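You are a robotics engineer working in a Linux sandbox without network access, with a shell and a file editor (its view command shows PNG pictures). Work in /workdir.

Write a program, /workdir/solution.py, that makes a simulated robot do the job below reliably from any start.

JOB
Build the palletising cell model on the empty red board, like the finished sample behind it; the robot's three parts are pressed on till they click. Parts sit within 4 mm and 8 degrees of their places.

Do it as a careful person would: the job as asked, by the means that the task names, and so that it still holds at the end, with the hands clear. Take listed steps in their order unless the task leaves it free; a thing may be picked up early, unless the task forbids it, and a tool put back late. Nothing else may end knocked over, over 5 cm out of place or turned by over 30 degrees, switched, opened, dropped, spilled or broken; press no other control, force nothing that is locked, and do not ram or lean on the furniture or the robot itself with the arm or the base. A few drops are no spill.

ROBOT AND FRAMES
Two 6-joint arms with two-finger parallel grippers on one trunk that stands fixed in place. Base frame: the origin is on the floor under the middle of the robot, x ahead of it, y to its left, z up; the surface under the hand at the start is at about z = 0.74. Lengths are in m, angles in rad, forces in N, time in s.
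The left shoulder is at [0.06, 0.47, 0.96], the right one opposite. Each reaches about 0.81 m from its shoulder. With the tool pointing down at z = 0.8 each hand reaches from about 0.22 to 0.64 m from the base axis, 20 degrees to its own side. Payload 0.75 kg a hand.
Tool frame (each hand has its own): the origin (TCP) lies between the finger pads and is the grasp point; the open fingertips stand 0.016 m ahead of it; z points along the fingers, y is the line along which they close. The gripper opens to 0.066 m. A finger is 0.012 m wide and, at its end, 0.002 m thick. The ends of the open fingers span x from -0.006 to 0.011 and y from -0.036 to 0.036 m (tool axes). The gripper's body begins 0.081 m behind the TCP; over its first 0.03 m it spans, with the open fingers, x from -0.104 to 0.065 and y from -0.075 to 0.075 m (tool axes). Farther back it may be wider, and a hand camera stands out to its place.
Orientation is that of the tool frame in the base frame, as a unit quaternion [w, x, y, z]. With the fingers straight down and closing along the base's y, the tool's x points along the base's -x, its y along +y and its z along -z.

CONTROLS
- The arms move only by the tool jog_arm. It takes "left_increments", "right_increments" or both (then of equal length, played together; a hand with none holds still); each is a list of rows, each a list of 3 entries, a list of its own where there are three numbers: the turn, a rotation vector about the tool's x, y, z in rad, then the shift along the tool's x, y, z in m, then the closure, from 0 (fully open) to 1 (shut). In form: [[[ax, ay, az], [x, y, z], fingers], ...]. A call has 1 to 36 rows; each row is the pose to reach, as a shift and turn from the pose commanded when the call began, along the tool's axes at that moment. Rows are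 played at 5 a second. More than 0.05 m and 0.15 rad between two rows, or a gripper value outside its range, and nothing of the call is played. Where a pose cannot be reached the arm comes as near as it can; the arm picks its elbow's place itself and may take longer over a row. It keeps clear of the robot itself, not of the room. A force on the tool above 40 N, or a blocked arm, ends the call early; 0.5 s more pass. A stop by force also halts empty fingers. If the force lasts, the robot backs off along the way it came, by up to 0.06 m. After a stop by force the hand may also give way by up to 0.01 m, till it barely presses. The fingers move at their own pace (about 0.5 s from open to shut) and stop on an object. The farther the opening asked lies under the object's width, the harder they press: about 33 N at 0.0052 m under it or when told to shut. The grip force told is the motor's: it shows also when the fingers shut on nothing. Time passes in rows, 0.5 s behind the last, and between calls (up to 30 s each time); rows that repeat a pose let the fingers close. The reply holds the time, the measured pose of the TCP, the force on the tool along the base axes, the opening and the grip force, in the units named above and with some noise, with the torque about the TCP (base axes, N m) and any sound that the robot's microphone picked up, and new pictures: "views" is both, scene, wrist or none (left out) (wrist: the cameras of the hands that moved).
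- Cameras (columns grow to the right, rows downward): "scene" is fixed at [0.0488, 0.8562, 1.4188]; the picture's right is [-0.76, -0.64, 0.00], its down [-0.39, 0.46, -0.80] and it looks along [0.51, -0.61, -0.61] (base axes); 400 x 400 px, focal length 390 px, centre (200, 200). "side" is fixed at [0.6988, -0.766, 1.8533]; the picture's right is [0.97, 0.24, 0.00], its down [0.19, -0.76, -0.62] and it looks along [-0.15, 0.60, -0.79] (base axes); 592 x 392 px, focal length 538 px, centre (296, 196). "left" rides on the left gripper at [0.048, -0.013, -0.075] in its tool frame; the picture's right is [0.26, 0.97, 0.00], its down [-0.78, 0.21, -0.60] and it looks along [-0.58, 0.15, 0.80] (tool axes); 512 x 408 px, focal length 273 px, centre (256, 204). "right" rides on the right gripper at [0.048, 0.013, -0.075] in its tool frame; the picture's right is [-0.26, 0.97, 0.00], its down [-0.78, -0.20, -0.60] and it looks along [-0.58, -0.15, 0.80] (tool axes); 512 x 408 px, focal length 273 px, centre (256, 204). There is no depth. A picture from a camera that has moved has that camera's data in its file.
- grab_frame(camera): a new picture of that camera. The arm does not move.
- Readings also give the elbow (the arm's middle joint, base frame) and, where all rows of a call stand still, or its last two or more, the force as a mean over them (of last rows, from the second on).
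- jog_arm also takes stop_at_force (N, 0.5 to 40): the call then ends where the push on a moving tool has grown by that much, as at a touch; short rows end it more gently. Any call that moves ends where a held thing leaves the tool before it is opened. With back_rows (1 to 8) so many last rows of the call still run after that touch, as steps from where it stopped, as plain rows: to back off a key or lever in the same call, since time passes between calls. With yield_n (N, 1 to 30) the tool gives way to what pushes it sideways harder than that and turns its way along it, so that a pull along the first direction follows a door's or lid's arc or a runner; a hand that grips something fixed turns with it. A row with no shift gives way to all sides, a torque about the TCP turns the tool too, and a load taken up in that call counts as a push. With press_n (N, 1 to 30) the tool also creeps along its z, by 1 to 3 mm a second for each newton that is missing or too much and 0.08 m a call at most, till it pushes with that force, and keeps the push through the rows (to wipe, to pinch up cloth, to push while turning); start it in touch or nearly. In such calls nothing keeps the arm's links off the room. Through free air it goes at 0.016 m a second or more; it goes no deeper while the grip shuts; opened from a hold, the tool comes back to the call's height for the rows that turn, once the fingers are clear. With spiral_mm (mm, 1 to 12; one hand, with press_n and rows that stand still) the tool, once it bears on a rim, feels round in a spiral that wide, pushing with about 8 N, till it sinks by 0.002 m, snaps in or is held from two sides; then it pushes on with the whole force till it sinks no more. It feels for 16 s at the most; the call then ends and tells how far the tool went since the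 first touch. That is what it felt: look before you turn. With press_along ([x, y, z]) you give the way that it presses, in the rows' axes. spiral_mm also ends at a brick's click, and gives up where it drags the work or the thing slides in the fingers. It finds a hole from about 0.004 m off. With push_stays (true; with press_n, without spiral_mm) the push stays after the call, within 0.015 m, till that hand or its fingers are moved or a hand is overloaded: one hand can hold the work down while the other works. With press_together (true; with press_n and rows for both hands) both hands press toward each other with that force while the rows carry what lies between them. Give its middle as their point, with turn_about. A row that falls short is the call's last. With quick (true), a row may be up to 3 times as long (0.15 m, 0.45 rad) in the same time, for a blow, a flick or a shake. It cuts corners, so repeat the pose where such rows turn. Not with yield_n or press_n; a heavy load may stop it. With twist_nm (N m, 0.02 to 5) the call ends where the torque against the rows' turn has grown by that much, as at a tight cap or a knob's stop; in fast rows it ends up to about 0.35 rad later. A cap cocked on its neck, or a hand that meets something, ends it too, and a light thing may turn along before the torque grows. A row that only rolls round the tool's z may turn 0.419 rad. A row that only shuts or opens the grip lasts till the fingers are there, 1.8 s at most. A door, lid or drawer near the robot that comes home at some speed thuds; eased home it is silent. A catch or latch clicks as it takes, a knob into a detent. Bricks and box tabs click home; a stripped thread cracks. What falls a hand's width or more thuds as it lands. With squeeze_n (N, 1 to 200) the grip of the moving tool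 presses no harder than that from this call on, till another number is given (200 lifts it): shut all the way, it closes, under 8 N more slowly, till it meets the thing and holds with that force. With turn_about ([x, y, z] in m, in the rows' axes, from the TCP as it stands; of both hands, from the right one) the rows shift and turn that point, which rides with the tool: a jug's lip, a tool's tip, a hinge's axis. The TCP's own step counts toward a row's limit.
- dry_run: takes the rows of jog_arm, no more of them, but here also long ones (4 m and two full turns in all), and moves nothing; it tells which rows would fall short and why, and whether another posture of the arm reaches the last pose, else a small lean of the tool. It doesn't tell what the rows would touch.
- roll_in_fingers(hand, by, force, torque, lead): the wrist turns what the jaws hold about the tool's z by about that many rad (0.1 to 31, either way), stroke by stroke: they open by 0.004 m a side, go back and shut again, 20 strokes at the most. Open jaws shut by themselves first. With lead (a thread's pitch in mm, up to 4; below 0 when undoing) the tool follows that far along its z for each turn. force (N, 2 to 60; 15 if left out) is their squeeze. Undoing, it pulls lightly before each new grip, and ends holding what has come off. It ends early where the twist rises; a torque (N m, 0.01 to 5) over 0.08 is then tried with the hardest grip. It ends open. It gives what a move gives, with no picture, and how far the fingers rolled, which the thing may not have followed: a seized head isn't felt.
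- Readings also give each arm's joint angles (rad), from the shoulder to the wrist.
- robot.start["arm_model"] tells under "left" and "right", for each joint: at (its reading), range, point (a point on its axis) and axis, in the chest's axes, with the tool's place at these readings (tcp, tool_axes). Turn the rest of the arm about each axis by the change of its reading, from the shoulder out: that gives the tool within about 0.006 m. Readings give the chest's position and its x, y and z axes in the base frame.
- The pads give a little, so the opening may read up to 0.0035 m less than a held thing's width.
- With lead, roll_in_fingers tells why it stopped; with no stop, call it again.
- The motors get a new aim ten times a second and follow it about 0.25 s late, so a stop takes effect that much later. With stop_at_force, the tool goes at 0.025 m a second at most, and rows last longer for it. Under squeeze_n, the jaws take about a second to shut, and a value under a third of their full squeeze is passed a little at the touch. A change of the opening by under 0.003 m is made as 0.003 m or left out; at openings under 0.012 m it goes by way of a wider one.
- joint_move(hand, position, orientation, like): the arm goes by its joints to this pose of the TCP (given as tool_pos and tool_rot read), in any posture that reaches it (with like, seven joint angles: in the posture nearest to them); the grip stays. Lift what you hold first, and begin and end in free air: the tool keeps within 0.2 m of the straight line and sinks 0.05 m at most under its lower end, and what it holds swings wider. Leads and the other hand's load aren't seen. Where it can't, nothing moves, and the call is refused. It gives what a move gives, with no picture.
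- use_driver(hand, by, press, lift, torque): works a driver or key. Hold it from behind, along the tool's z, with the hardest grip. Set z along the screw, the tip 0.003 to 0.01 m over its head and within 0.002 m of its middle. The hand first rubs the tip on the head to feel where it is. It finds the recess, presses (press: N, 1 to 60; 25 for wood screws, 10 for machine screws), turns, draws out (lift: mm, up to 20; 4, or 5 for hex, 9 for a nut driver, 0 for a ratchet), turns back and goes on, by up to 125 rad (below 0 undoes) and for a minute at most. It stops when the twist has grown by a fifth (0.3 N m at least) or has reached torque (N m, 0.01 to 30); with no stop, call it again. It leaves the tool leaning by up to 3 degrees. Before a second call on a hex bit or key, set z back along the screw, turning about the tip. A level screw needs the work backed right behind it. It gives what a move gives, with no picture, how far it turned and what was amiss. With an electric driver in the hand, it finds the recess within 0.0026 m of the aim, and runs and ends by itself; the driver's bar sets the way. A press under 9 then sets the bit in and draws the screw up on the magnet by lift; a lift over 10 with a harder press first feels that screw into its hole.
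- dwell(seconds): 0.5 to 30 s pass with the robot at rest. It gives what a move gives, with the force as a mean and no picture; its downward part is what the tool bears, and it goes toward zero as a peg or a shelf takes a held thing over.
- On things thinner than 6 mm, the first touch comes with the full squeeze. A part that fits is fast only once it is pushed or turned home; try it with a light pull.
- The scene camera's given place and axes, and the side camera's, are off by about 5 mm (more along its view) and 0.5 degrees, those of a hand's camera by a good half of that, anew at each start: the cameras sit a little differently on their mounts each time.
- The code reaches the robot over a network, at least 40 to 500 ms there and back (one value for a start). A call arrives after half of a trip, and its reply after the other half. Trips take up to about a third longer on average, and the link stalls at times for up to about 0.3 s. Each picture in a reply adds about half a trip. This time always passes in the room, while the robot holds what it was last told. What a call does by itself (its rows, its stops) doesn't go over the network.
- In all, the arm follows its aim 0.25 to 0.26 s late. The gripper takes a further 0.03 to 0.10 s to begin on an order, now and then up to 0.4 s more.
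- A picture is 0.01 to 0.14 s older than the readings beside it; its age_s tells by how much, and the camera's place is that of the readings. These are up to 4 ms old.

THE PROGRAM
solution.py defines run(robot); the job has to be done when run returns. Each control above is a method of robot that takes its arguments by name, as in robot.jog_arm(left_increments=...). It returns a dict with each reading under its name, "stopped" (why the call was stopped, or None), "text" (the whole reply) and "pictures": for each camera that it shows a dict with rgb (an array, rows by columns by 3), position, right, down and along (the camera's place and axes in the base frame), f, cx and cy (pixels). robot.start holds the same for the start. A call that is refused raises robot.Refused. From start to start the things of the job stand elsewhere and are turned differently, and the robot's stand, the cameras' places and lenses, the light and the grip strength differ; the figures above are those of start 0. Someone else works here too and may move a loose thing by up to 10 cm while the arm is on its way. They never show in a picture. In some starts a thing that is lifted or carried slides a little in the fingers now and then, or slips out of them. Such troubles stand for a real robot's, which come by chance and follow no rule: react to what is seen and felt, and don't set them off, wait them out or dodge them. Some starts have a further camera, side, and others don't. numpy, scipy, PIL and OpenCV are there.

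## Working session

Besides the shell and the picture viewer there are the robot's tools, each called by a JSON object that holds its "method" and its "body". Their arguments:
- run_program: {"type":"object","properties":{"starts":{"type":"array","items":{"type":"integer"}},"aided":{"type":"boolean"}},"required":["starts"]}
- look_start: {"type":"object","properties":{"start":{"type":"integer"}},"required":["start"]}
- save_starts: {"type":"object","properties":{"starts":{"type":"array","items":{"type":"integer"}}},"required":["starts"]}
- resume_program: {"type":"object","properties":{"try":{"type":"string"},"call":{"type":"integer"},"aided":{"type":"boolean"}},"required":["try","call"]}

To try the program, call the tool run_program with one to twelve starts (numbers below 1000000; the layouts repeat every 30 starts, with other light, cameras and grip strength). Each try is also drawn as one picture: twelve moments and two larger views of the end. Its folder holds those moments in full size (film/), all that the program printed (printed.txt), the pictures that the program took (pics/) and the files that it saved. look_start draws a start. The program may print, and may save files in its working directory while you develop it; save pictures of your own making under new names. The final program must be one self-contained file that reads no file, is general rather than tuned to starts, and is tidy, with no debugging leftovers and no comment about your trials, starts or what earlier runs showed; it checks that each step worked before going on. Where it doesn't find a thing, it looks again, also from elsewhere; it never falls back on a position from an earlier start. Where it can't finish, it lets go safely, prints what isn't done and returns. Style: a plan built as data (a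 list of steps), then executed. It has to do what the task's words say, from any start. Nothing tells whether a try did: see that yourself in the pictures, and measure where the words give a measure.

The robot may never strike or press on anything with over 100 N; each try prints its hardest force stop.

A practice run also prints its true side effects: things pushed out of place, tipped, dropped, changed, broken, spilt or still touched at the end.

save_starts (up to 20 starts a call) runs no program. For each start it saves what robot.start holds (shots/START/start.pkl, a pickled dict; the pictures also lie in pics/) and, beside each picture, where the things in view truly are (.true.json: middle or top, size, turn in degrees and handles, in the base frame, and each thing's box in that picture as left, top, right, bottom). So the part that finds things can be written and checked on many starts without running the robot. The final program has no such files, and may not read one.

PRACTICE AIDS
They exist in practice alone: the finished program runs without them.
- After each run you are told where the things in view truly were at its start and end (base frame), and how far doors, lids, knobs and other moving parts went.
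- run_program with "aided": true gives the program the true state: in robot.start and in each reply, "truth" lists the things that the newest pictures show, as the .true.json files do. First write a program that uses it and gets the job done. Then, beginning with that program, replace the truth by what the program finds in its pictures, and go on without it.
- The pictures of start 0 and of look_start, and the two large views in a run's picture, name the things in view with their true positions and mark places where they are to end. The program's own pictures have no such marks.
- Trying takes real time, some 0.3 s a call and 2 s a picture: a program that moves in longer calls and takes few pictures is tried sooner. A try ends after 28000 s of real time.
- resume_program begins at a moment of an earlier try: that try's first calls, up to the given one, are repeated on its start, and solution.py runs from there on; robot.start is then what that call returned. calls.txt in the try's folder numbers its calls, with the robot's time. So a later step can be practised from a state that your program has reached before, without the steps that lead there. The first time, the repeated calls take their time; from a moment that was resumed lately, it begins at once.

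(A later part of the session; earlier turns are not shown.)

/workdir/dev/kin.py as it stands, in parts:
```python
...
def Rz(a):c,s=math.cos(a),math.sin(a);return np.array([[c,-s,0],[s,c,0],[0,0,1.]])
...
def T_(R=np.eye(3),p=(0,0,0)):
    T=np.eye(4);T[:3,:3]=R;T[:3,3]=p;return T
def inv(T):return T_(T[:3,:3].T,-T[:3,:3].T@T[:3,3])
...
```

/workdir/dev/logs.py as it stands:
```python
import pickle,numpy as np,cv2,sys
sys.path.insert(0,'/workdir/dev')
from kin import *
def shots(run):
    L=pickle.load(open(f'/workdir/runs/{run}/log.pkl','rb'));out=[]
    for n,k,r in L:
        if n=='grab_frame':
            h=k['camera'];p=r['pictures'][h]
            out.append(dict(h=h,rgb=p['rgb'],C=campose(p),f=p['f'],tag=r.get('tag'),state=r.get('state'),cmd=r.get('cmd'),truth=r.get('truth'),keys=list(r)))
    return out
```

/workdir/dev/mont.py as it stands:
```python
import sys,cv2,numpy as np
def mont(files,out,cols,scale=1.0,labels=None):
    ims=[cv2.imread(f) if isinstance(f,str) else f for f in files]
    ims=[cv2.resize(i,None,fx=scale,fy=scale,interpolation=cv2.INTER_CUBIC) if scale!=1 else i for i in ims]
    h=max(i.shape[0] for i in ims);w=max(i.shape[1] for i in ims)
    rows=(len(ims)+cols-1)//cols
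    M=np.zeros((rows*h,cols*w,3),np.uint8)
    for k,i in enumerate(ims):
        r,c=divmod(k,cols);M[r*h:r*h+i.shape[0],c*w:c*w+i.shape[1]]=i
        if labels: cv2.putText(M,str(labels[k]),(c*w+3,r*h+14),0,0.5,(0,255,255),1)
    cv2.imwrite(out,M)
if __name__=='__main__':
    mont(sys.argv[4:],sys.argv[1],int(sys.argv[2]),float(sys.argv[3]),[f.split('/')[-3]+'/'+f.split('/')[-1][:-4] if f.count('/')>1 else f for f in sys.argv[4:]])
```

{"method": "run_program", "body": {"starts": [0], "aided": true}}

```text
start 0: the program ran to its end; ended at 90 s after 91 calls; force stops 0; side effects: none; picture: runs/008_start0/film.png
truly, at the start (base frame, m): model board middle [0.518, 0.193, 0.755], turned -92.0 degrees; magazine post middle [0.621, 0.57, 0.798], turned -90.0 degrees; model fence middle [0.653, -0.038, 0.789], turned -18.0 degrees; magazine post middle [0.62, 0.522, 0.798], turned -90.0 degrees; model fence middle [0.638, -0.086, 0.789], turned -18.0 degrees; magazine post middle [0.62, 0.474, 0.798], turned -90.0 degrees; model fence middle [0.622, -0.133, 0.789], turned -18.0 degrees; model beacon middle [0.62, 0.426, 0.798], turned -90.0 degrees; model pallet middle [0.465, -0.065, 0.748], turned -111.0 degrees; model cabinet middle [0.35, 0.21, 0.783], turned 55.0 degrees; model wheel middle [0.463, 0.459, 0.752], turned 120.0 degrees; model wheel middle [0.786, 0.57, 0.752], turned -126.0 degrees; model wheel middle [0.679, 0.278, 0.752], turned 33.0 degrees; model wheel middle [0.508, 0.621, 0.752], turned -104.0 degrees; model wheel middle [0.378, 0.523, 0.752], turned 44.0 degrees; robot base middle [0.36, -0.242, 0.763], turned 24.0 degrees
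truly, at the end (base frame, m): model board middle [0.518, 0.193, 0.755], turned -92.0 degrees; magazine post middle [0.621, 0.57, 0.798], turned -90.0 degrees; model fence middle [0.653, -0.038, 0.789], turned -18.0 degrees; magazine post middle [0.62, 0.522, 0.798], turned -90.0 degrees; model fence middle [0.638, -0.086, 0.789], turned -18.0 degrees; magazine post middle [0.62, 0.474, 0.798], turned -90.0 degrees; model fence middle [0.622, -0.133, 0.789], turned -18.0 degrees; model beacon middle [0.62, 0.426, 0.798], turned -90.0 degrees; model pallet middle [0.465, -0.065, 0.748], turned -111.0 degrees; model cabinet middle [0.35, 0.21, 0.783], turned 55.0 degrees; model wheel middle [0.463, 0.459, 0.752], turned 120.0 degrees; model wheel middle [0.786, 0.57, 0.752], turned -126.0 degrees; model wheel middle [0.679, 0.278, 0.752], turned 33.0 degrees; model wheel middle [0.508, 0.621, 0.752], turned -104.0 degrees; model wheel middle [0.378, 0.523, 0.752], turned 44.0 degrees; robot base middle [0.36, -0.242, 0.763], turned 24.0 degrees
9] [0.28, 0.17, -0.01]
jog 78.9 cmd [ -4.   4. -12.] pos [ -8.5   7.2 -40. ] dq [ 2.1 43.4 -1.3 -3.1  7.6  4.2] F [8.7, -11.2, -2.1] [0.31, 0.23, -0.02]
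jog 79.6 cmd [ -4.   6. -12.] pos [ -9.4   8.7 -41.6] dq [ 3.6 46.  -1.  -2.3  6.7  3.1] F [10.3, -12.0, -3.2] [0.29, 0.24, 0.0]
jog 80.4 cmd [ -4.   8. -12.] pos [ -9.1  11.5 -44.9] dq [ 2.4 51.6 -0.6 -2.5  4.   0.9] F [11.1, -12.9, -4.1] [0.3, 0.21, 0.01]
jog 81.1 cmd [ -4.   6. -12.] pos [ -9.   11.7 -44.7] dq [-0.7 46.3  8.6  2.5  0.1 -6. ] F [5.7, -5.6, -4.4] [0.13, 0.21, 0.01]
jog 81.9 cmd [ -4.   4. -12.] pos [ -8.   11.  -42.7] dq [-3.2 41.2 11.7  1.6 -0.1 -3.9] F [-2.5, 2.5, -4.6] [-0.21, -0.11, -0.01]
jog 82.7 cmd [ -4.   2. -12.] pos [ -7.4   8.9 -39.8] dq [-4.1 36.1 12.5  4.4 -0.7 -7.7] F [-3.1, 3.9, -3.4] [-0.26, -0.16, 0.06]
jog 83.4 cmd [ -4.   0. -12.] pos [ -8.    6.8 -38.4] dq [-2.8 32.  15.8  0.9 -1.6 -3.6] F [-3.1, 4.3, -2.7] [-0.28, -0.21, -0.03]
jog 84.2 cmd [ -4.  -2. -12.] pos [ -7.    3.5 -33.7] dq [-1.8 26.6 12.3 -4.2 -1.1  2.3] F [-5.1, 6.3, -2.4] [-0.25, -0.18, -0.03]
jog 84.9 cmd [ -4.  -4. -12.] pos [ -6.2   1.3 -30.6] dq [-2.7 22.  11.7 -3.1 -1.   1.8] F [-5.8, 8.3, -0.6] [-0.29, -0.21, 0.01]
jog 85.9 cmd [-4. -4. 28.] pos [ -7.5   2.  -10.5] dq [-1.2 51.8 14.6 -6.9 -5.   6.1] F [-0.1, 0.2, -5.9] [-0.18, -0.25, 0.0]
dwell 87.5 cmd [-4. -4. 28.] pos [-7.2  1.5 -9.8] dq [-1.  52.8 10.3 -7.1 -1.6  6.4] F [-0.5, -1.6, -6.0] [-0.22, -0.24, -0.01]
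jog 88.4 cmd [ -4.  -4. -12.] pos [ -3.8  -2.  -15.2] dq [-2.1  4.4 -2.2 -1.6 10.  -1.6] F [2.2, -1.9, 5.5] [0.21, 0.25, 0.06]
dwell 90.0 cmd [ -4.  -4. -12.] pos [ -3.9  -2.1 -16.6] dq [-2.1  7.1 -3.1  0.1  9.9 -2.9] F [-0.4, 0.0, 3.4] [0.26, 0.29, 0.02]
time_s: 90.0
left_tool_pos: [0.4961, -0.0021, 0.8634]
left_tool_rot: [0.309, 0.375, 0.864, -0.133]
left_contact_force: [-0.4, 0.0, 3.4]
left_mean force: [1.28, -0.66, 4.47]
left_moment: [0.26, 0.29, 0.02]
left_width: 0.066
left_gripper_force: 0.0
left_joint angles: [0.827, 0.728, 0.0, 1.278, -0.017, 0.45, 0.021]
left_elbow: [0.2248, 0.29, 1.1439]
right_tool_pos: [0.3666, -0.47, 1.1452]
right_tool_rot: [0.111, 0.0, 0.994, 0.002]
right_contact_force: [0.1, 0.3, 0.5]
right_mean force: [0.92, -0.02, 0.26]
right_moment: [0.03, 0.03, -0.04]
right_width: 0.066
right_gripper_force: 0.0
right_joint angles: [-0.002, -0.288, 0.0, 1.604, 0.003, 1.602, -0.003]
right_elbow: [0.0318, -0.4701, 1.2649]
chest position: [0.0001, -0.0, 0.9599]
chest axes: [[1.0, 0.0, 0.0], [0.0, 1.0, 0.0], [0.0, 0.0, 1.0]]
```

```bash
cd /workdir; grep -v -E '^(left|right|chest)' runs/008_start0/printed.txt | cut -c1-200
```

```text
jm 3.2 cmd [0. 0. 0.] pos [-5.6  2.5 -5. ] dq [ 1.1 -0.8 19.1  1.9  1.9 -0.1] F [-9.8, 5.9, 0.0] [0.19, 0.25, 0.03]
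time_s: 3.2
dwell 4.3 cmd [0. 0. 0.] pos [-4.1  2.1 -5.8] dq [ 0.6  2.6 16.   0.7 -2.1 -0.3] F [-10.5, 7.1, 0.9] [0.01, 0.14, 0.03]
dwell 5.3 cmd [0. 0. 0.] pos [-3.9  2.  -5.8] dq [ 0.6  3.4 14.6  0.7 -1.5 -0.3] F [-10.0, 5.1, 0.3] [0.01, 0.12, 0.01]
dwell 7.9 cmd [0. 0. 0.] pos [-3.4  1.7 -5.6] dq [ 0.6  5.1 10.9  0.7  0.5 -0.3] F [-8.4, 5.2, 1.3] [0.03, 0.09, 0.05]
dwell 13.5 cmd [0. 0. 0.] pos [-2.8  1.7 -5.8] dq [-0.1  7.1  8.1  0.7  1.3 -1. ] F [-5.8, 4.3, 2.3] [0.02, 0.1, 0.01]
jog 14.2 cmd [0. 0. 3.] pos [-3.3  1.9 -5.8] dq [ 0.6 10.5 12.7 -0.7 -4.2  0.2] F [-9.8, 5.9, -2.1] [-0.23, -0.22, 0.01]
jog 15.0 cmd [0. 0. 6.] pos [-2.9  1.7 -3.5] dq [ 0.3 13.9  9.1 -0.1 -2.1 -0.3] F [-8.7, 6.0, -0.9] [-0.22, -0.27, 0.0]
jog 15.7 cmd [0. 0. 9.] pos [-3.4  2.2 -2.7] dq [ 0.1 18.3  9.2 -0.4 -0.3 -0.4] F [-8.7, 5.3, -3.0] [-0.24, -0.23, -0.02]
jog 16.5 cmd [ 0.  0. 12.] pos [-3.8  2.4 -2.3] dq [-0.  20.9 13.8  0.2 -5.6 -0.7] F [-7.1, 3.6, -3.0] [-0.22, -0.23, -0.03]
jog 17.3 cmd [ 0.  0. 15.] pos [-3.8  2.3 -0.4] dq [ 0.5 25.1 10.3 -0.6 -1.9  0. ] F [-6.7, 4.2, -3.0] [-0.21, -0.28, -0.01]
jog 18.0 cmd [ 0.  0. 18.] pos [-3.9  2.1  0.7] dq [ 0.7 28.4 11.2 -0.  -4.1  0. ] F [-6.0, 4.0, -2.7] [-0.2, -0.28, -0.02]
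jog 18.8 cmd [ 0.  0. 15.] pos [-3.8  2.1  0.9] dq [ 0.6 25.3  5.4 -0.   4.7 -0.1] F [-1.5, 0.1, -0.8] [0.07, 0.23, -0.02]
jog 19.5 cmd [ 0.  0. 12.] pos [-3.1  1.6  1.2] dq [ 0.6 20.4  2.4  0.2  6.3 -0.1] F [2.7, -1.7, 1.3] [0.13, 0.3, 0.05]
jog 20.3 cmd [0. 0. 9.] pos [-2.5  1.1 -0.1] dq [ 0.7 16.9  2.5  0.5  3.4 -0.1] F [4.4, -2.1, 2.0] [0.15, 0.3, -0.01]
jog 21.1 cmd [0. 0. 6.] pos [-2.1  1.1 -1.4] dq [ 0.7 13.5  2.3 -0.7  3.1  0.3] F [4.1, -3.7, 2.5] [0.16, 0.29, 0.02]
jog 21.8 cmd [0. 0. 3.] pos [-1.5  0.9 -2. ] dq [ 0.1  9.9  0.3  0.1  4.4 -0.6] F [2.0, -0.2, 3.2] [0.19, 0.31, -0.03]
jog 22.6 cmd [0. 0. 0.] pos [-1.2  0.3 -3.2] dq [ 0.4  6.8 -0.6  1.   4.  -0.5] F [1.7, -2.2, 4.6] [0.18, 0.28, -0.03]
jog 23.3 cmd [ 0.  0. -3.] pos [-1.2  0.6 -5.2] dq [ 0.9  4.1  0.5 -1.7  4.2  0.8] F [0.6, -0.5, 3.7] [0.14, 0.31, 0.01]
jog 24.1 cmd [ 0.  0. -6.] pos [-1.2  0.5 -8.2] dq [ 1.1  4.4  0.1 -1.7  4.3  1. ] F [1.2, -0.8, 4.4] [0.16, 0.32, -0.02]
jog 24.8 cmd [ 0.  0. -9.] pos [ -1.4   0.6 -10.3] dq [ 1.1  2.5  0.2 -1.7  6.1  1.1] F [0.9, -0.3, 4.6] [0.14, 0.29, -0.01]
jog 25.6 cmd [  0.   0. -12.] pos [ -1.1   0.4 -13.7] dq [ 0.9  5.6 -3.8 -1.1  9.   0.7] F [0.8, 0.7, 4.1] [0.16, 0.36, 0.02]
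jog 26.4 cmd [  2.   0. -12.] pos [ -1.3   0.6 -15.5] dq [ 3.5  2.9  7.3 -2.5  3.   3.7] F [-7.6, 5.0, 2.1] [0.04, 0.1, 0.01]
jog 27.1 cmd [  4.   0. -12.] pos [ -0.2   0.8 -17.2] dq [ 4.1  2.2 14.7 -2.5 -3.7  4.4] F [-11.0, 7.6, 0.1] [-0.09, -0.15, 0.04]
jog 27.9 cmd [  6.   0. -12.] pos [  2.1   0.7 -17.8] dq [ 4.   3.9 13.7 -2.6 -4.4  4.8] F [-12.6, 6.7, -0.4] [-0.2, -0.24, 0.09]
jog 28.6 cmd [  8.   0. -12.] pos [  3.9   0.5 -18.2] dq [ 4.5  4.1 14.7 -2.6 -5.6  5.3] F [-12.4, 6.1, 0.0] [-0.17, -0.25, 0.04]
jog 29.4 cmd [  6.   0. -12.] pos [  4.    0.6 -18.4] dq [ 2.1 10.3  4.3 -2.6 -1.5  2.9] F [-3.2, 1.2, 1.6] [-0.04, -0.02, 0.01]
jog 30.2 cmd [  4.   0. -12.] pos [  2.2   1.5 -20.3] dq [ 0.2 17.4 -1.5 -2.2  5.5  2.9] F [5.4, -1.9, 2.2] [0.14, 0.25, -0.01]
jog 30.9 cmd [  2.   0. -12.] pos [  0.1   2.8 -22.8] dq [-1.7 22.4 -1.4 -2.5  6.7  0.4] F [8.0, -4.0, 2.4] [0.11, 0.34, -0.02]
jog 31.7 cmd [  0.   0. -12.] pos [ -1.7   2.4 -24.6] dq [-1.5 27.5 -3.8 -1.9  6.1 -1.5] F [7.1, -4.9, 0.9] [0.19, 0.32, -0.02]
jog 32.4 cmd [ -2.   0. -12.] pos [ -4.1   2.8 -27.3] dq [-1.4 32.3 -2.6 -2.7  4.4 -1.1] F [8.7, -4.9, 0.3] [0.18, 0.31, 0.0]
jog 33.2 cmd [ -4.   0. -12.] pos [ -6.8   3.7 -30.1] dq [-2.4 38.3 -2.8 -2.2  6.9 -2.2] F [11.3, -6.8, -0.9] [0.15, 0.31, -0.06]
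jog 34.0 cmd [ -4.   2. -12.] pos [ -7.7   4.4 -31.5] dq [ 0.6 41.4 -3.2 -1.7  6.1  0.6] F [11.7, -7.8, -2.6] [0.16, 0.31, 0.02]
jog 34.7 cmd [ -4.   4. -12.] pos [ -8.8   5.1 -33.1] dq [ 3.8 44.3 -2.4 -1.1  4.3  3.5] F [12.7, -9.2, -2.4] [0.17, 0.31, 0.05]
jog 35.5 cmd [ -4.   6. -12.] pos [-10.2   7.7 -35.5] dq [ 4.4 47.2  1.5 -1.4  3.8  6.2] F [14.2, -10.1, -2.6] [0.19, 0.34, 0.03]
jog 36.2 cmd [ -4.   8. -12.] pos [ -9.8   9.3 -35.6] dq [ 4.7 49.1 -1.5 -1.6  4.8  6.6] F [13.3, -9.1, -2.9] [0.17, 0.34, 0.04]
jog 37.0 cmd [ -4.   6. -12.] pos [ -9.8   9.3 -35.4] dq [ 1.3 45.3  4.5 -1.6  2.6  3.2] F [7.6, -4.8, -4.1] [0.13, 0.19, 0.08]
jog 37.8 cmd [ -4.   4. -12.] pos [ -9.7   9.1 -35.2] dq [-1.9 42.1  9.5 -1.6  0.9 -1.9] F [-0.3, 2.0, -4.9] [-0.08, -0.06, -0.01]
jog 38.5 cmd [ -4.   2. -12.] pos [ -9.3   6.8 -33.5] dq [-1.9 37.  12.2 -1.2 -3.  -2.1] F [-2.9, 2.5, -4.0] [-0.19, -0.21, -0.02]
jog 39.3 cmd [ -4.   0. -12.] pos [ -8.6   5.1 -32. ] dq [-3.  34.8 10.4 -1.7 -1.  -3. ] F [-3.3, 2.8, -5.4] [-0.22, -0.27, -0.01]
jog 40.1 cmd [ -4.  -2. -12.] pos [ -8.1   2.7 -29.7] dq [-3.  29.3 11.6 -1.2 -3.  -1.2] F [-3.4, 1.9, -3.7] [-0.2, -0.26, 0.01]
jog 40.8 cmd [ -4.  -4. -12.] pos [ -7.5   0.7 -28.2] dq [-3.4 27.5  9.3 -1.7 -0.8 -1.5] F [-5.5, 3.8, -3.1] [-0.15, -0.32, -0.04]
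jog 41.8 cmd [-4. -4. 28.] pos [-8.2  0.7  1.4] dq [-3.2 45.1 15.  -0.2 -5.7 -1.9] F [0.5, 0.0, -7.3] [-0.22, -0.25, -0.03]
dwell 43.3 cmd [-4. -4. 28.] pos [-8.3  0.4  2.5] dq [-2.6 44.1 12.9 -0.2 -2.6 -1.3] F [1.1, -0.7, -6.8] [-0.21, -0.27, -0.01]
jog 44.3 cmd [ -4.  -4. -12.] pos [ -4.1  -2.6 -13.3] dq [-1.6  4.7 -3.8 -1.6  7.8  0.8] F [1.2, -0.4, 4.9] [0.16, 0.34, -0.02]
dwell 45.8 cmd [ -4.  -4. -12.] pos [ -4.   -2.7 -13.9] dq [-1.6  6.  -3.8 -1.6  6.7  0.8] F [0.6, 0.2, 5.2] [0.18, 0.31, 0.01]
time_s: 45.8
jm 47.4 cmd [0. 0. 0.] pos [ -2.4   5.6 -10.1] dq [-2.7  4.4 16.6 -4.   5.1  1.3] F [-7.4, 10.4, 2.6] [0.23, 0.28, 0.01]
time_s: 47.4
dwell 48.5 cmd [0. 0. 0.] pos [-2.2  5.1 -9.9] dq [-3.   4.8 16.3  0.5  2.1 -5.2] F [-7.3, 8.5, 3.8] [0.24, 0.3, 0.02]
dwell 49.5 cmd [0. 0. 0.] pos [-2.2  4.8 -9.9] dq [-2.6  5.5 15.  -0.   2.7 -4.3] F [-7.1, 8.8, 2.5] [0.24, 0.28, 0.02]
dwell 52.1 cmd [0. 0. 0.] pos [-2.1  4.3 -9.8] dq [-2.1  6.8 12.2 -0.7  4.2 -3.3] F [-5.5, 7.2, 2.1] [0.2, 0.21, 0.0]
dwell 57.6 cmd [0. 0. 0.] pos [-2.2  3.5 -9.9] dq [-0.6  8.1 10.9 -4.5  2.5  0.9] F [-4.1, 5.0, 3.1] [0.14, 0.14, 0.01]
jog 58.4 cmd [0. 0. 3.] pos [-2.1  3.5 -9.9] dq [-0.7 12.7 13.2 -4.3 -4.4  0.6] F [-4.5, 5.8, -0.1] [-0.25, -0.16, -0.01]
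jog 59.1 cmd [0. 0. 6.] pos [ -2.8   3.9 -10.5] dq [ 0.3 17.8 13.5 -8.8 -2.4  5.8] F [-6.0, 6.7, -1.2] [-0.29, -0.18, -0.02]
jog 59.9 cmd [0. 0. 9.] pos [ -3.2   4.3 -10.6] dq [ 0.3 21.9 14.6 -8.5 -2.7  4.4] F [-5.6, 7.2, -2.2] [-0.27, -0.21, 0.0]
jog 60.6 cmd [ 0.  0. 12.] pos [-2.9  4.1 -9.4] dq [-0.2 26.1 12.5 -6.2 -3.   2.3] F [-5.8, 6.7, -2.1] [-0.24, -0.24, 0.02]
jog 61.4 cmd [ 0.  0. 15.] pos [ -3.7   4.7 -10. ] dq [ 0.4 29.4 17.2 -7.9 -6.2  4.9] F [-3.5, 4.1, -3.8] [-0.21, -0.25, -0.02]
jog 62.2 cmd [ 0.  0. 18.] pos [ -4.1   5.1 -10. ] dq [ 0.5 33.  19.5 -8.4 -7.8  5.4] F [-3.5, 3.1, -4.3] [-0.22, -0.25, 0.01]
jog 62.9 cmd [ 0.  0. 15.] pos [-3.7  4.8 -9.5] dq [-0.3 29.1 15.  -4.2 -1.8 -0.4] F [-3.4, 4.2, -2.6] [-0.01, -0.06, -0.03]
jog 63.7 cmd [ 0.  0. 12.] pos [-3.2  4.4 -8.6] dq [ 0.1 25.2  9.2 -7.4  6.   4.2] F [2.2, -2.0, -0.8] [0.28, 0.24, -0.03]
jog 64.4 cmd [0. 0. 9.] pos [-2.4  3.7 -7.9] dq [-0.7 21.   6.9 -3.4  5.2 -0.3] F [-0.4, 1.3, 0.9] [0.31, 0.25, 0.02]
jog 65.2 cmd [0. 0. 6.] pos [-1.6  2.7 -6.9] dq [-0.3 17.1  3.1 -5.2  5.6  1.7] F [1.5, 0.7, 1.4] [0.23, 0.3, 0.02]
jog 66.0 cmd [0. 0. 3.] pos [-1.4  2.4 -7.1] dq [-0.3 12.8  2.7 -4.8  5.9  1.5] F [3.1, -2.9, 3.1] [0.25, 0.27, 0.02]
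jog 66.7 cmd [0. 0. 0.] pos [-1.   2.  -6.7] dq [-0.5  8.2  1.3 -3.4  7.2 -0.6] F [1.5, -2.3, 3.6] [0.28, 0.23, 0.0]
jog 67.5 cmd [ 0. -0. -3.] pos [-1.3  1.9 -8. ] dq [ 0.3  4.7  2.5 -6.3  7.8  2.4] F [1.6, -1.4, 5.1] [0.25, 0.28, -0.02]
jog 68.2 cmd [ 0. -0. -6.] pos [ -1.2   1.7 -10.9] dq [ 0.9  4.5  3.7 -9.8  4.1  6.6] F [1.6, -0.9, 3.8] [0.24, 0.24, 0.0]
jog 69.0 cmd [ 0. -0. -9.] pos [ -1.    1.7 -13.2] dq [ 0.2  3.1  4.9 -6.7  1.8  3.7] F [2.2, -1.5, 3.9] [0.21, 0.28, -0.02]
jog 69.8 cmd [  0.  -0. -12.] pos [ -0.9   1.6 -15.8] dq [ 0.6  3.8  0.9 -9.5  7.6  6.2] F [1.9, 0.0, 3.8] [0.32, 0.22, -0.02]
jog 70.5 cmd [  2.  -0. -12.] pos [ -1.3   1.5 -19.1] dq [ 3.4  5.1  8.6 -9.5  2.9  7.9] F [-4.9, 4.1, 3.4] [0.19, 0.11, 0.0]
jog 71.3 cmd [  4.  -0. -12.] pos [ -0.5   1.6 -21.3] dq [ 3.8  5.9 14.5 -2.9 -2.6  1.3] F [-10.5, 10.6, 2.2] [-0.08, -0.15, -0.03]
jog 72.0 cmd [  6.  -0. -12.] pos [  2.2   1.3 -21.4] dq [ 3.7  7.7 12.4 -5.9 -4.2  5.4] F [-11.0, 11.0, 2.0] [-0.24, -0.24, -0.02]
jog 72.8 cmd [  8.  -0. -12.] pos [  4.1   1.8 -21.3] dq [ 3.1  6.  15.3 -5.1 -5.4  4.2] F [-11.1, 10.4, 1.9] [-0.22, -0.29, 0.02]
jog 73.5 cmd [  6.  -0. -12.] pos [  4.2   1.8 -21.4] dq [ 0.2 11.1  5.9 -0.9 -1.1 -1.7] F [-4.8, 3.8, 2.3] [-0.09, 0.01, 0.04]
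jog 74.3 cmd [  4.  -0. -12.] pos [  4.4   2.2 -21.6] dq [-2.2 15.2 -0.5 -4.5 -0.   0.5] F [3.3, -2.2, 2.0] [-0.05, 0.04, 0.02]
jog 75.1 cmd [  2.  -0. -12.] pos [  1.4   3.1 -25.5] dq [-1.9 19.9  0.6 -5.2  3.4  0.2] F [5.6, -5.1, 2.4] [0.26, 0.24, -0.01]
jog 75.8 cmd [  0.  -0. -12.] pos [ -0.9   3.7 -29.1] dq [-2.6 25.8 -0.4 -2.1  5.3 -3.9] F [6.4, -5.4, 0.8] [0.26, 0.28, 0.06]
jog 76.6 cmd [ -2.  -0. -12.] pos [ -3.1   4.1 -31.5] dq [-3.4 29.7 -0.6  2.1  5.7 -7. ] F [7.1, -6.9, -0.1] [0.21, 0.29, 0.04]
jog 77.3 cmd [ -4.  -0. -12.] pos [ -5.1   3.9 -33.1] dq [-2.7 34.3 -5.4 -1.  10.5 -1.1] F [8.2, -6.6, -1.0] [0.24, 0.27, -0.01]
jog 78.1 cmd [ -4.   2. -12.] pos [ -7.2   5.9 -36.9] dq [ 0.2 38.1 -1.3 -4.9  9.2  5.6] F [8.5, -9.5, -0.9] [0.28, 0.17, -0.01]
jog 78.9 cmd [ -4.   4. -12.] pos [ -8.5   7.2 -40. ] dq [ 2.1 43.4 -1.3 -3.1  7.6  4.2] F [8.7, -11.2, -2.1] [0.31, 0.23, -0.02]
jog 79.6 cmd [ -4.   6. -12.] pos [ -9.4   8.7 -41.6] dq [ 3.6 46.  -1.  -2.3  6.7  3.1] F [10.3, -12.0, -3.2] [0.29, 0.24, 0.0]
jog 80.4 cmd [ -4.   8. -12.] pos [ -9.1  11.5 -44.9] dq [ 2.4 51.6 -0.6 -2.5  4.   0.9] F [11.1, -12.9, -4.1] [0.3, 0.21, 0.01]
jog 81.1 cmd [ -4.   6. -12.] pos [ -9.   11.7 -44.7] dq [-0.7 46.3  8.6  2.5  0.1 -6. ] F [5.7, -5.6, -4.4] [0.13, 0.21, 0.01]
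jog 81.9 cmd [ -4.   4. -12.] pos [ -8.   11.  -42.7] dq [-3.2 41.2 11.7  1.6 -0.1 -3.9] F [-2.5, 2.5, -4.6] [-0.21, -0.11, -0.01]
jog 82.7 cmd [ -4.   2. -12.] pos [ -7.4   8.9 -39.8] dq [-4.1 36.1 12.5  4.4 -0.7 -7.7] F [-3.1, 3.9, -3.4] [-0.26, -0.16, 0.06]
jog 83.4 cmd [ -4.   0. -12.] pos [ -8.    6.8 -38.4] dq [-2.8 32.  15.8  0.9 -1.6 -3.6] F [-3.1, 4.3, -2.7] [-0.28, -0.21, -0.03]
jog 84.2 cmd [ -4.  -2. -12.] pos [ -7.    3.5 -33.7] dq [-1.8 26.6 12.3 -4.2 -1.1  2.3] F [-5.1, 6.3, -2.4] [-0.25, -0.18, -0.03]
jog 84.9 cmd [ -4.  -4. -12.] pos [ -6.2   1.3 -30.6] dq [-2.7 22.  11.7 -3.1 -1.   1.8] F [-5.8, 8.3, -0.6] [-0.29, -0.21, 0.01]
jog 85.9 cmd [-4. -4. 28.] pos [ -7.5   2.  -10.5] dq [-1.2 51.8 14.6 -6.9 -5.   6.1] F [-0.1, 0.2, -5.9] [-0.18, -0.25, 0.0]
dwell 87.5 cmd [-4. -4. 28.] pos [-7.2  1.5 -9.8] dq [-1.  52.8 10.3 -7.1 -1.6  6.4] F [-0.5, -1.6, -6.0] [-0.22, -0.24, -0.01]
jog 88.4 cmd [ -4.  -4. -12.] pos [ -3.8  -2.  -15.2] dq [-2.1  4.4 -2.2 -1.6 10.  -1.6] F [2.2, -1.9, 5.5] [0.21, 0.25, 0.06]
dwell 90.0 cmd [ -4.  -4. -12.] pos [ -3.9  -2.1 -16.6] dq [-2.1  7.1 -3.1  0.1  9.9 -2.9] F [-0.4, 0.0, 3.4] [0.26, 0.29, 0.02]
time_s: 90.0
```

```bash
cd /workdir; python3 - <<'E'
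import sys; sys.path.insert(0,'dev')
from logs import *
from mont import mont
S=shots('005_start0')
im=S[6]['rgb'];np.set_printoptions(linewidth=250)
print(im[295,125:160].T)
print(im[100,190:210].T)
print(im[60,90:115].T)
S2=shots('006_start0')+shots('007_start0')
crops=[S[6]['rgb'][0:170,160:340],S[6]['rgb'][220:390,110:290],S[21]['rgb'][10:180,300:480],S2[16]['rgb'][80:250,170:350],S2[1]['rgb'][150:320,200:380],S2[9]['rgb'][0:170,20:200]]
g=lambda c:(255*(c/255.)**0.6).astype(np.uint8)
mont([g(c[...,::-1].copy()) for c in crops],'view/a.png',3,4)
E
```

```text
[[153 154 151 147 146 142 142 142 140 132 129 130 133 128 118 115  98 106  52  22  30  29  55  60  31  24  28  34  34  40  44  53  59  74  97]
 [ 66  67  64  62  63  59  60  64  61  54  53  54  57  58  71  98  97 108  53  20  26  20  44  47  16   5   9  12   8  12  15  19  19  27  41]
 [ 70  71  70  67  65  63  65  66  65  60  56  59  60  61  76 106 108 118  60  26  30  24  48  49  18   8  10  14  11  15  18  21  22  31  46]]
[[122 121 121 116 116 117 114 112 112  99  88  79  77  78  79  78  78  76  76  75]
 [ 50  51  50  48  49  51  48  45  49  50  65  78  83  86  84  83  84  83  82  82]
 [ 53  54  54  53  54  53  53  50  53  56  74  88  93  96  94  93  91  90  89  91]]
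[[137 135 136 138 136 134 129 131 127 124 120 124 133 147 151 163 164 160 164 161 158 158 157 154 156]
 [120 119 119 119 121 119 114 116 112 111 109 109 112 107  78  69  68  67  72  69  68  69  69  64  64]
 [ 96  94  94  95  96  95  91  94  92  90  88  91  93  92  74  73  75  75  78  75  72  74  75  69  70]]
```

View /workdir/view/a.png

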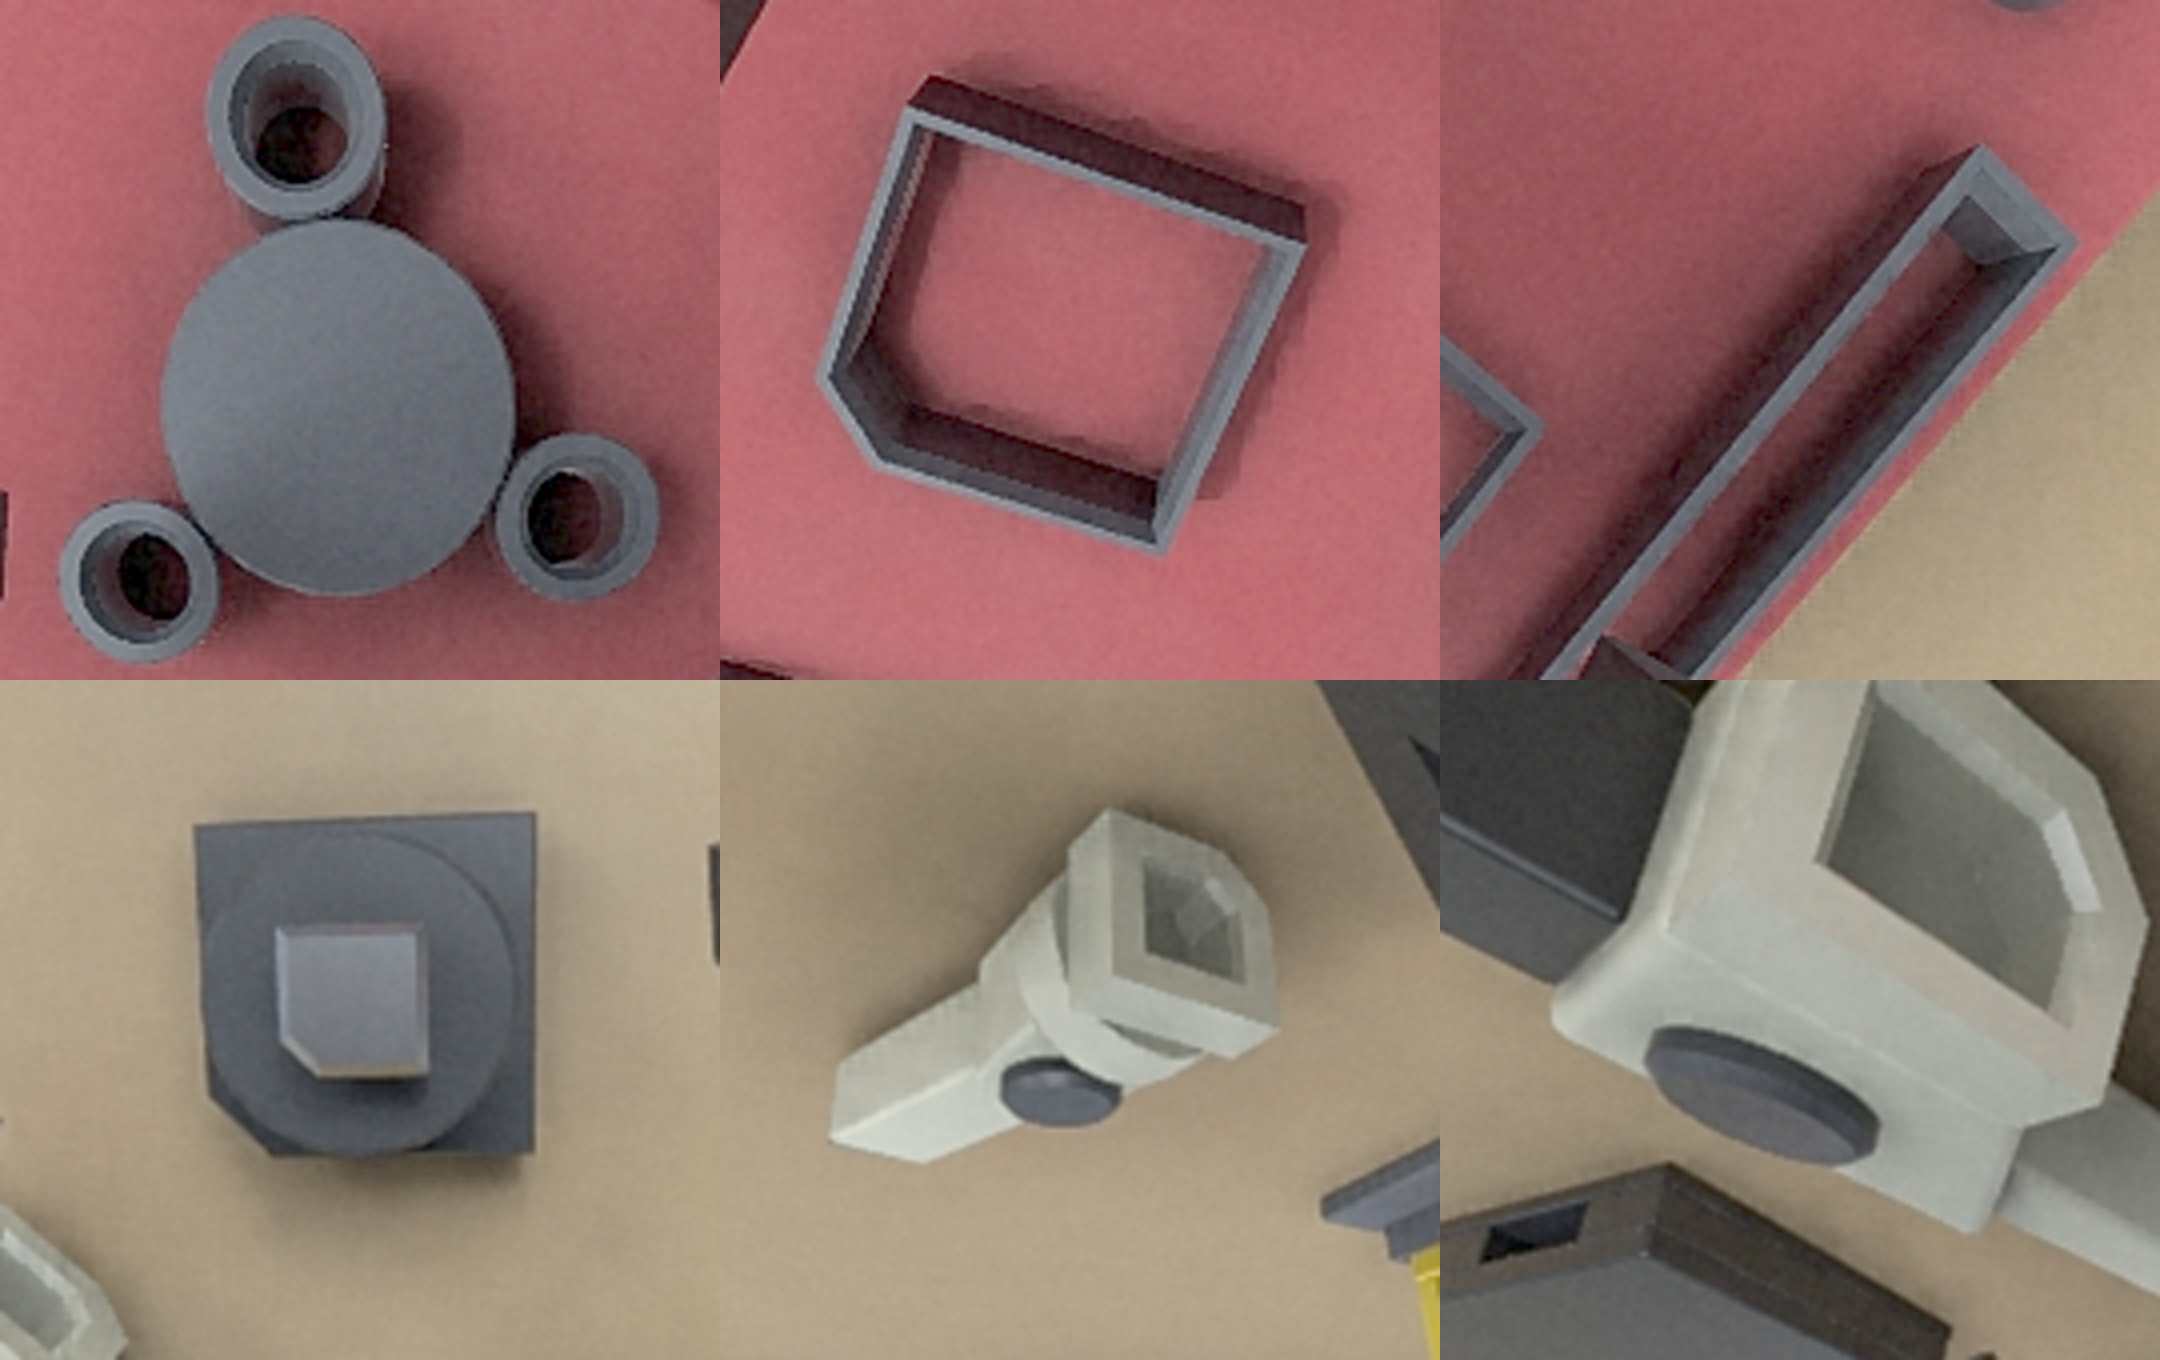

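```bash
cd /workdir; cat > dev/ortho.py <<'E'
from logs import *
def ortho(s,C,Tobj,z,xr,yr,res=0.00025,grid=0.01):
    xs=np.arange(xr[0],xr[1],res);ys=np.arange(yr[1],yr[0],-res)
    X,Y=np.meshgrid(xs,ys);P=np.stack([X,Y,np.full_like(X,z),np.ones_like(X)],-1)@(inv(C)@Tobj).T
    h,w=s['rgb'].shape[:2]
    u=(P[...,0]/P[...,2]*s['f']+w/2-.5).astype(np.float32);v=(P[...,1]/P[...,2]*s['f']+h/2-.5).astype(np.float32)
    im=cv2.remap(s['rgb'][...,::-1].copy(),u,v,cv2.INTER_CUBIC);im=(255*(im/255.)**.7).astype(np.uint8)
    o=im.copy()
    for x in np.arange(np.ceil(xr[0]/grid),xr[1]/grid):
        c=int(round((x*grid-xr[0])/res));cv2.line(o,(c,0),(c,len(ys)),(255,255,0),1);cv2.putText(im,f'{x*grid*1000:.0f}',(c+1,10),0,.35,(255,255,255),1)
    for y in np.arange(np.ceil(yr[0]/grid),yr[1]/grid):
        c=int(round((yr[1]-y*grid)/res));cv2.line(o,(0,c),(len(xs),c),(255,255,0),1);cv2.putText(im,f'{y*grid*1000:.0f}',(0,c-1),0,.35,(255,255,255),1)
    return cv2.addWeighted(im,.75,o,.25,0)
E
python3 - <<'E'
import sys; sys.path.insert(0,'dev')
from ortho import *
from mont import mont
S=shots('005_start0');B=T_(Rz(np.radians(-92)),[0.518,0.193,0.74])
mont([ortho(S[i],S[i]['C'],B,0.02,(-.2,.2),(-.14,.14),.0004,.02) for i in (0,1,4,28)],'view/a.png',2)
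E
```

```text
(no output)
```

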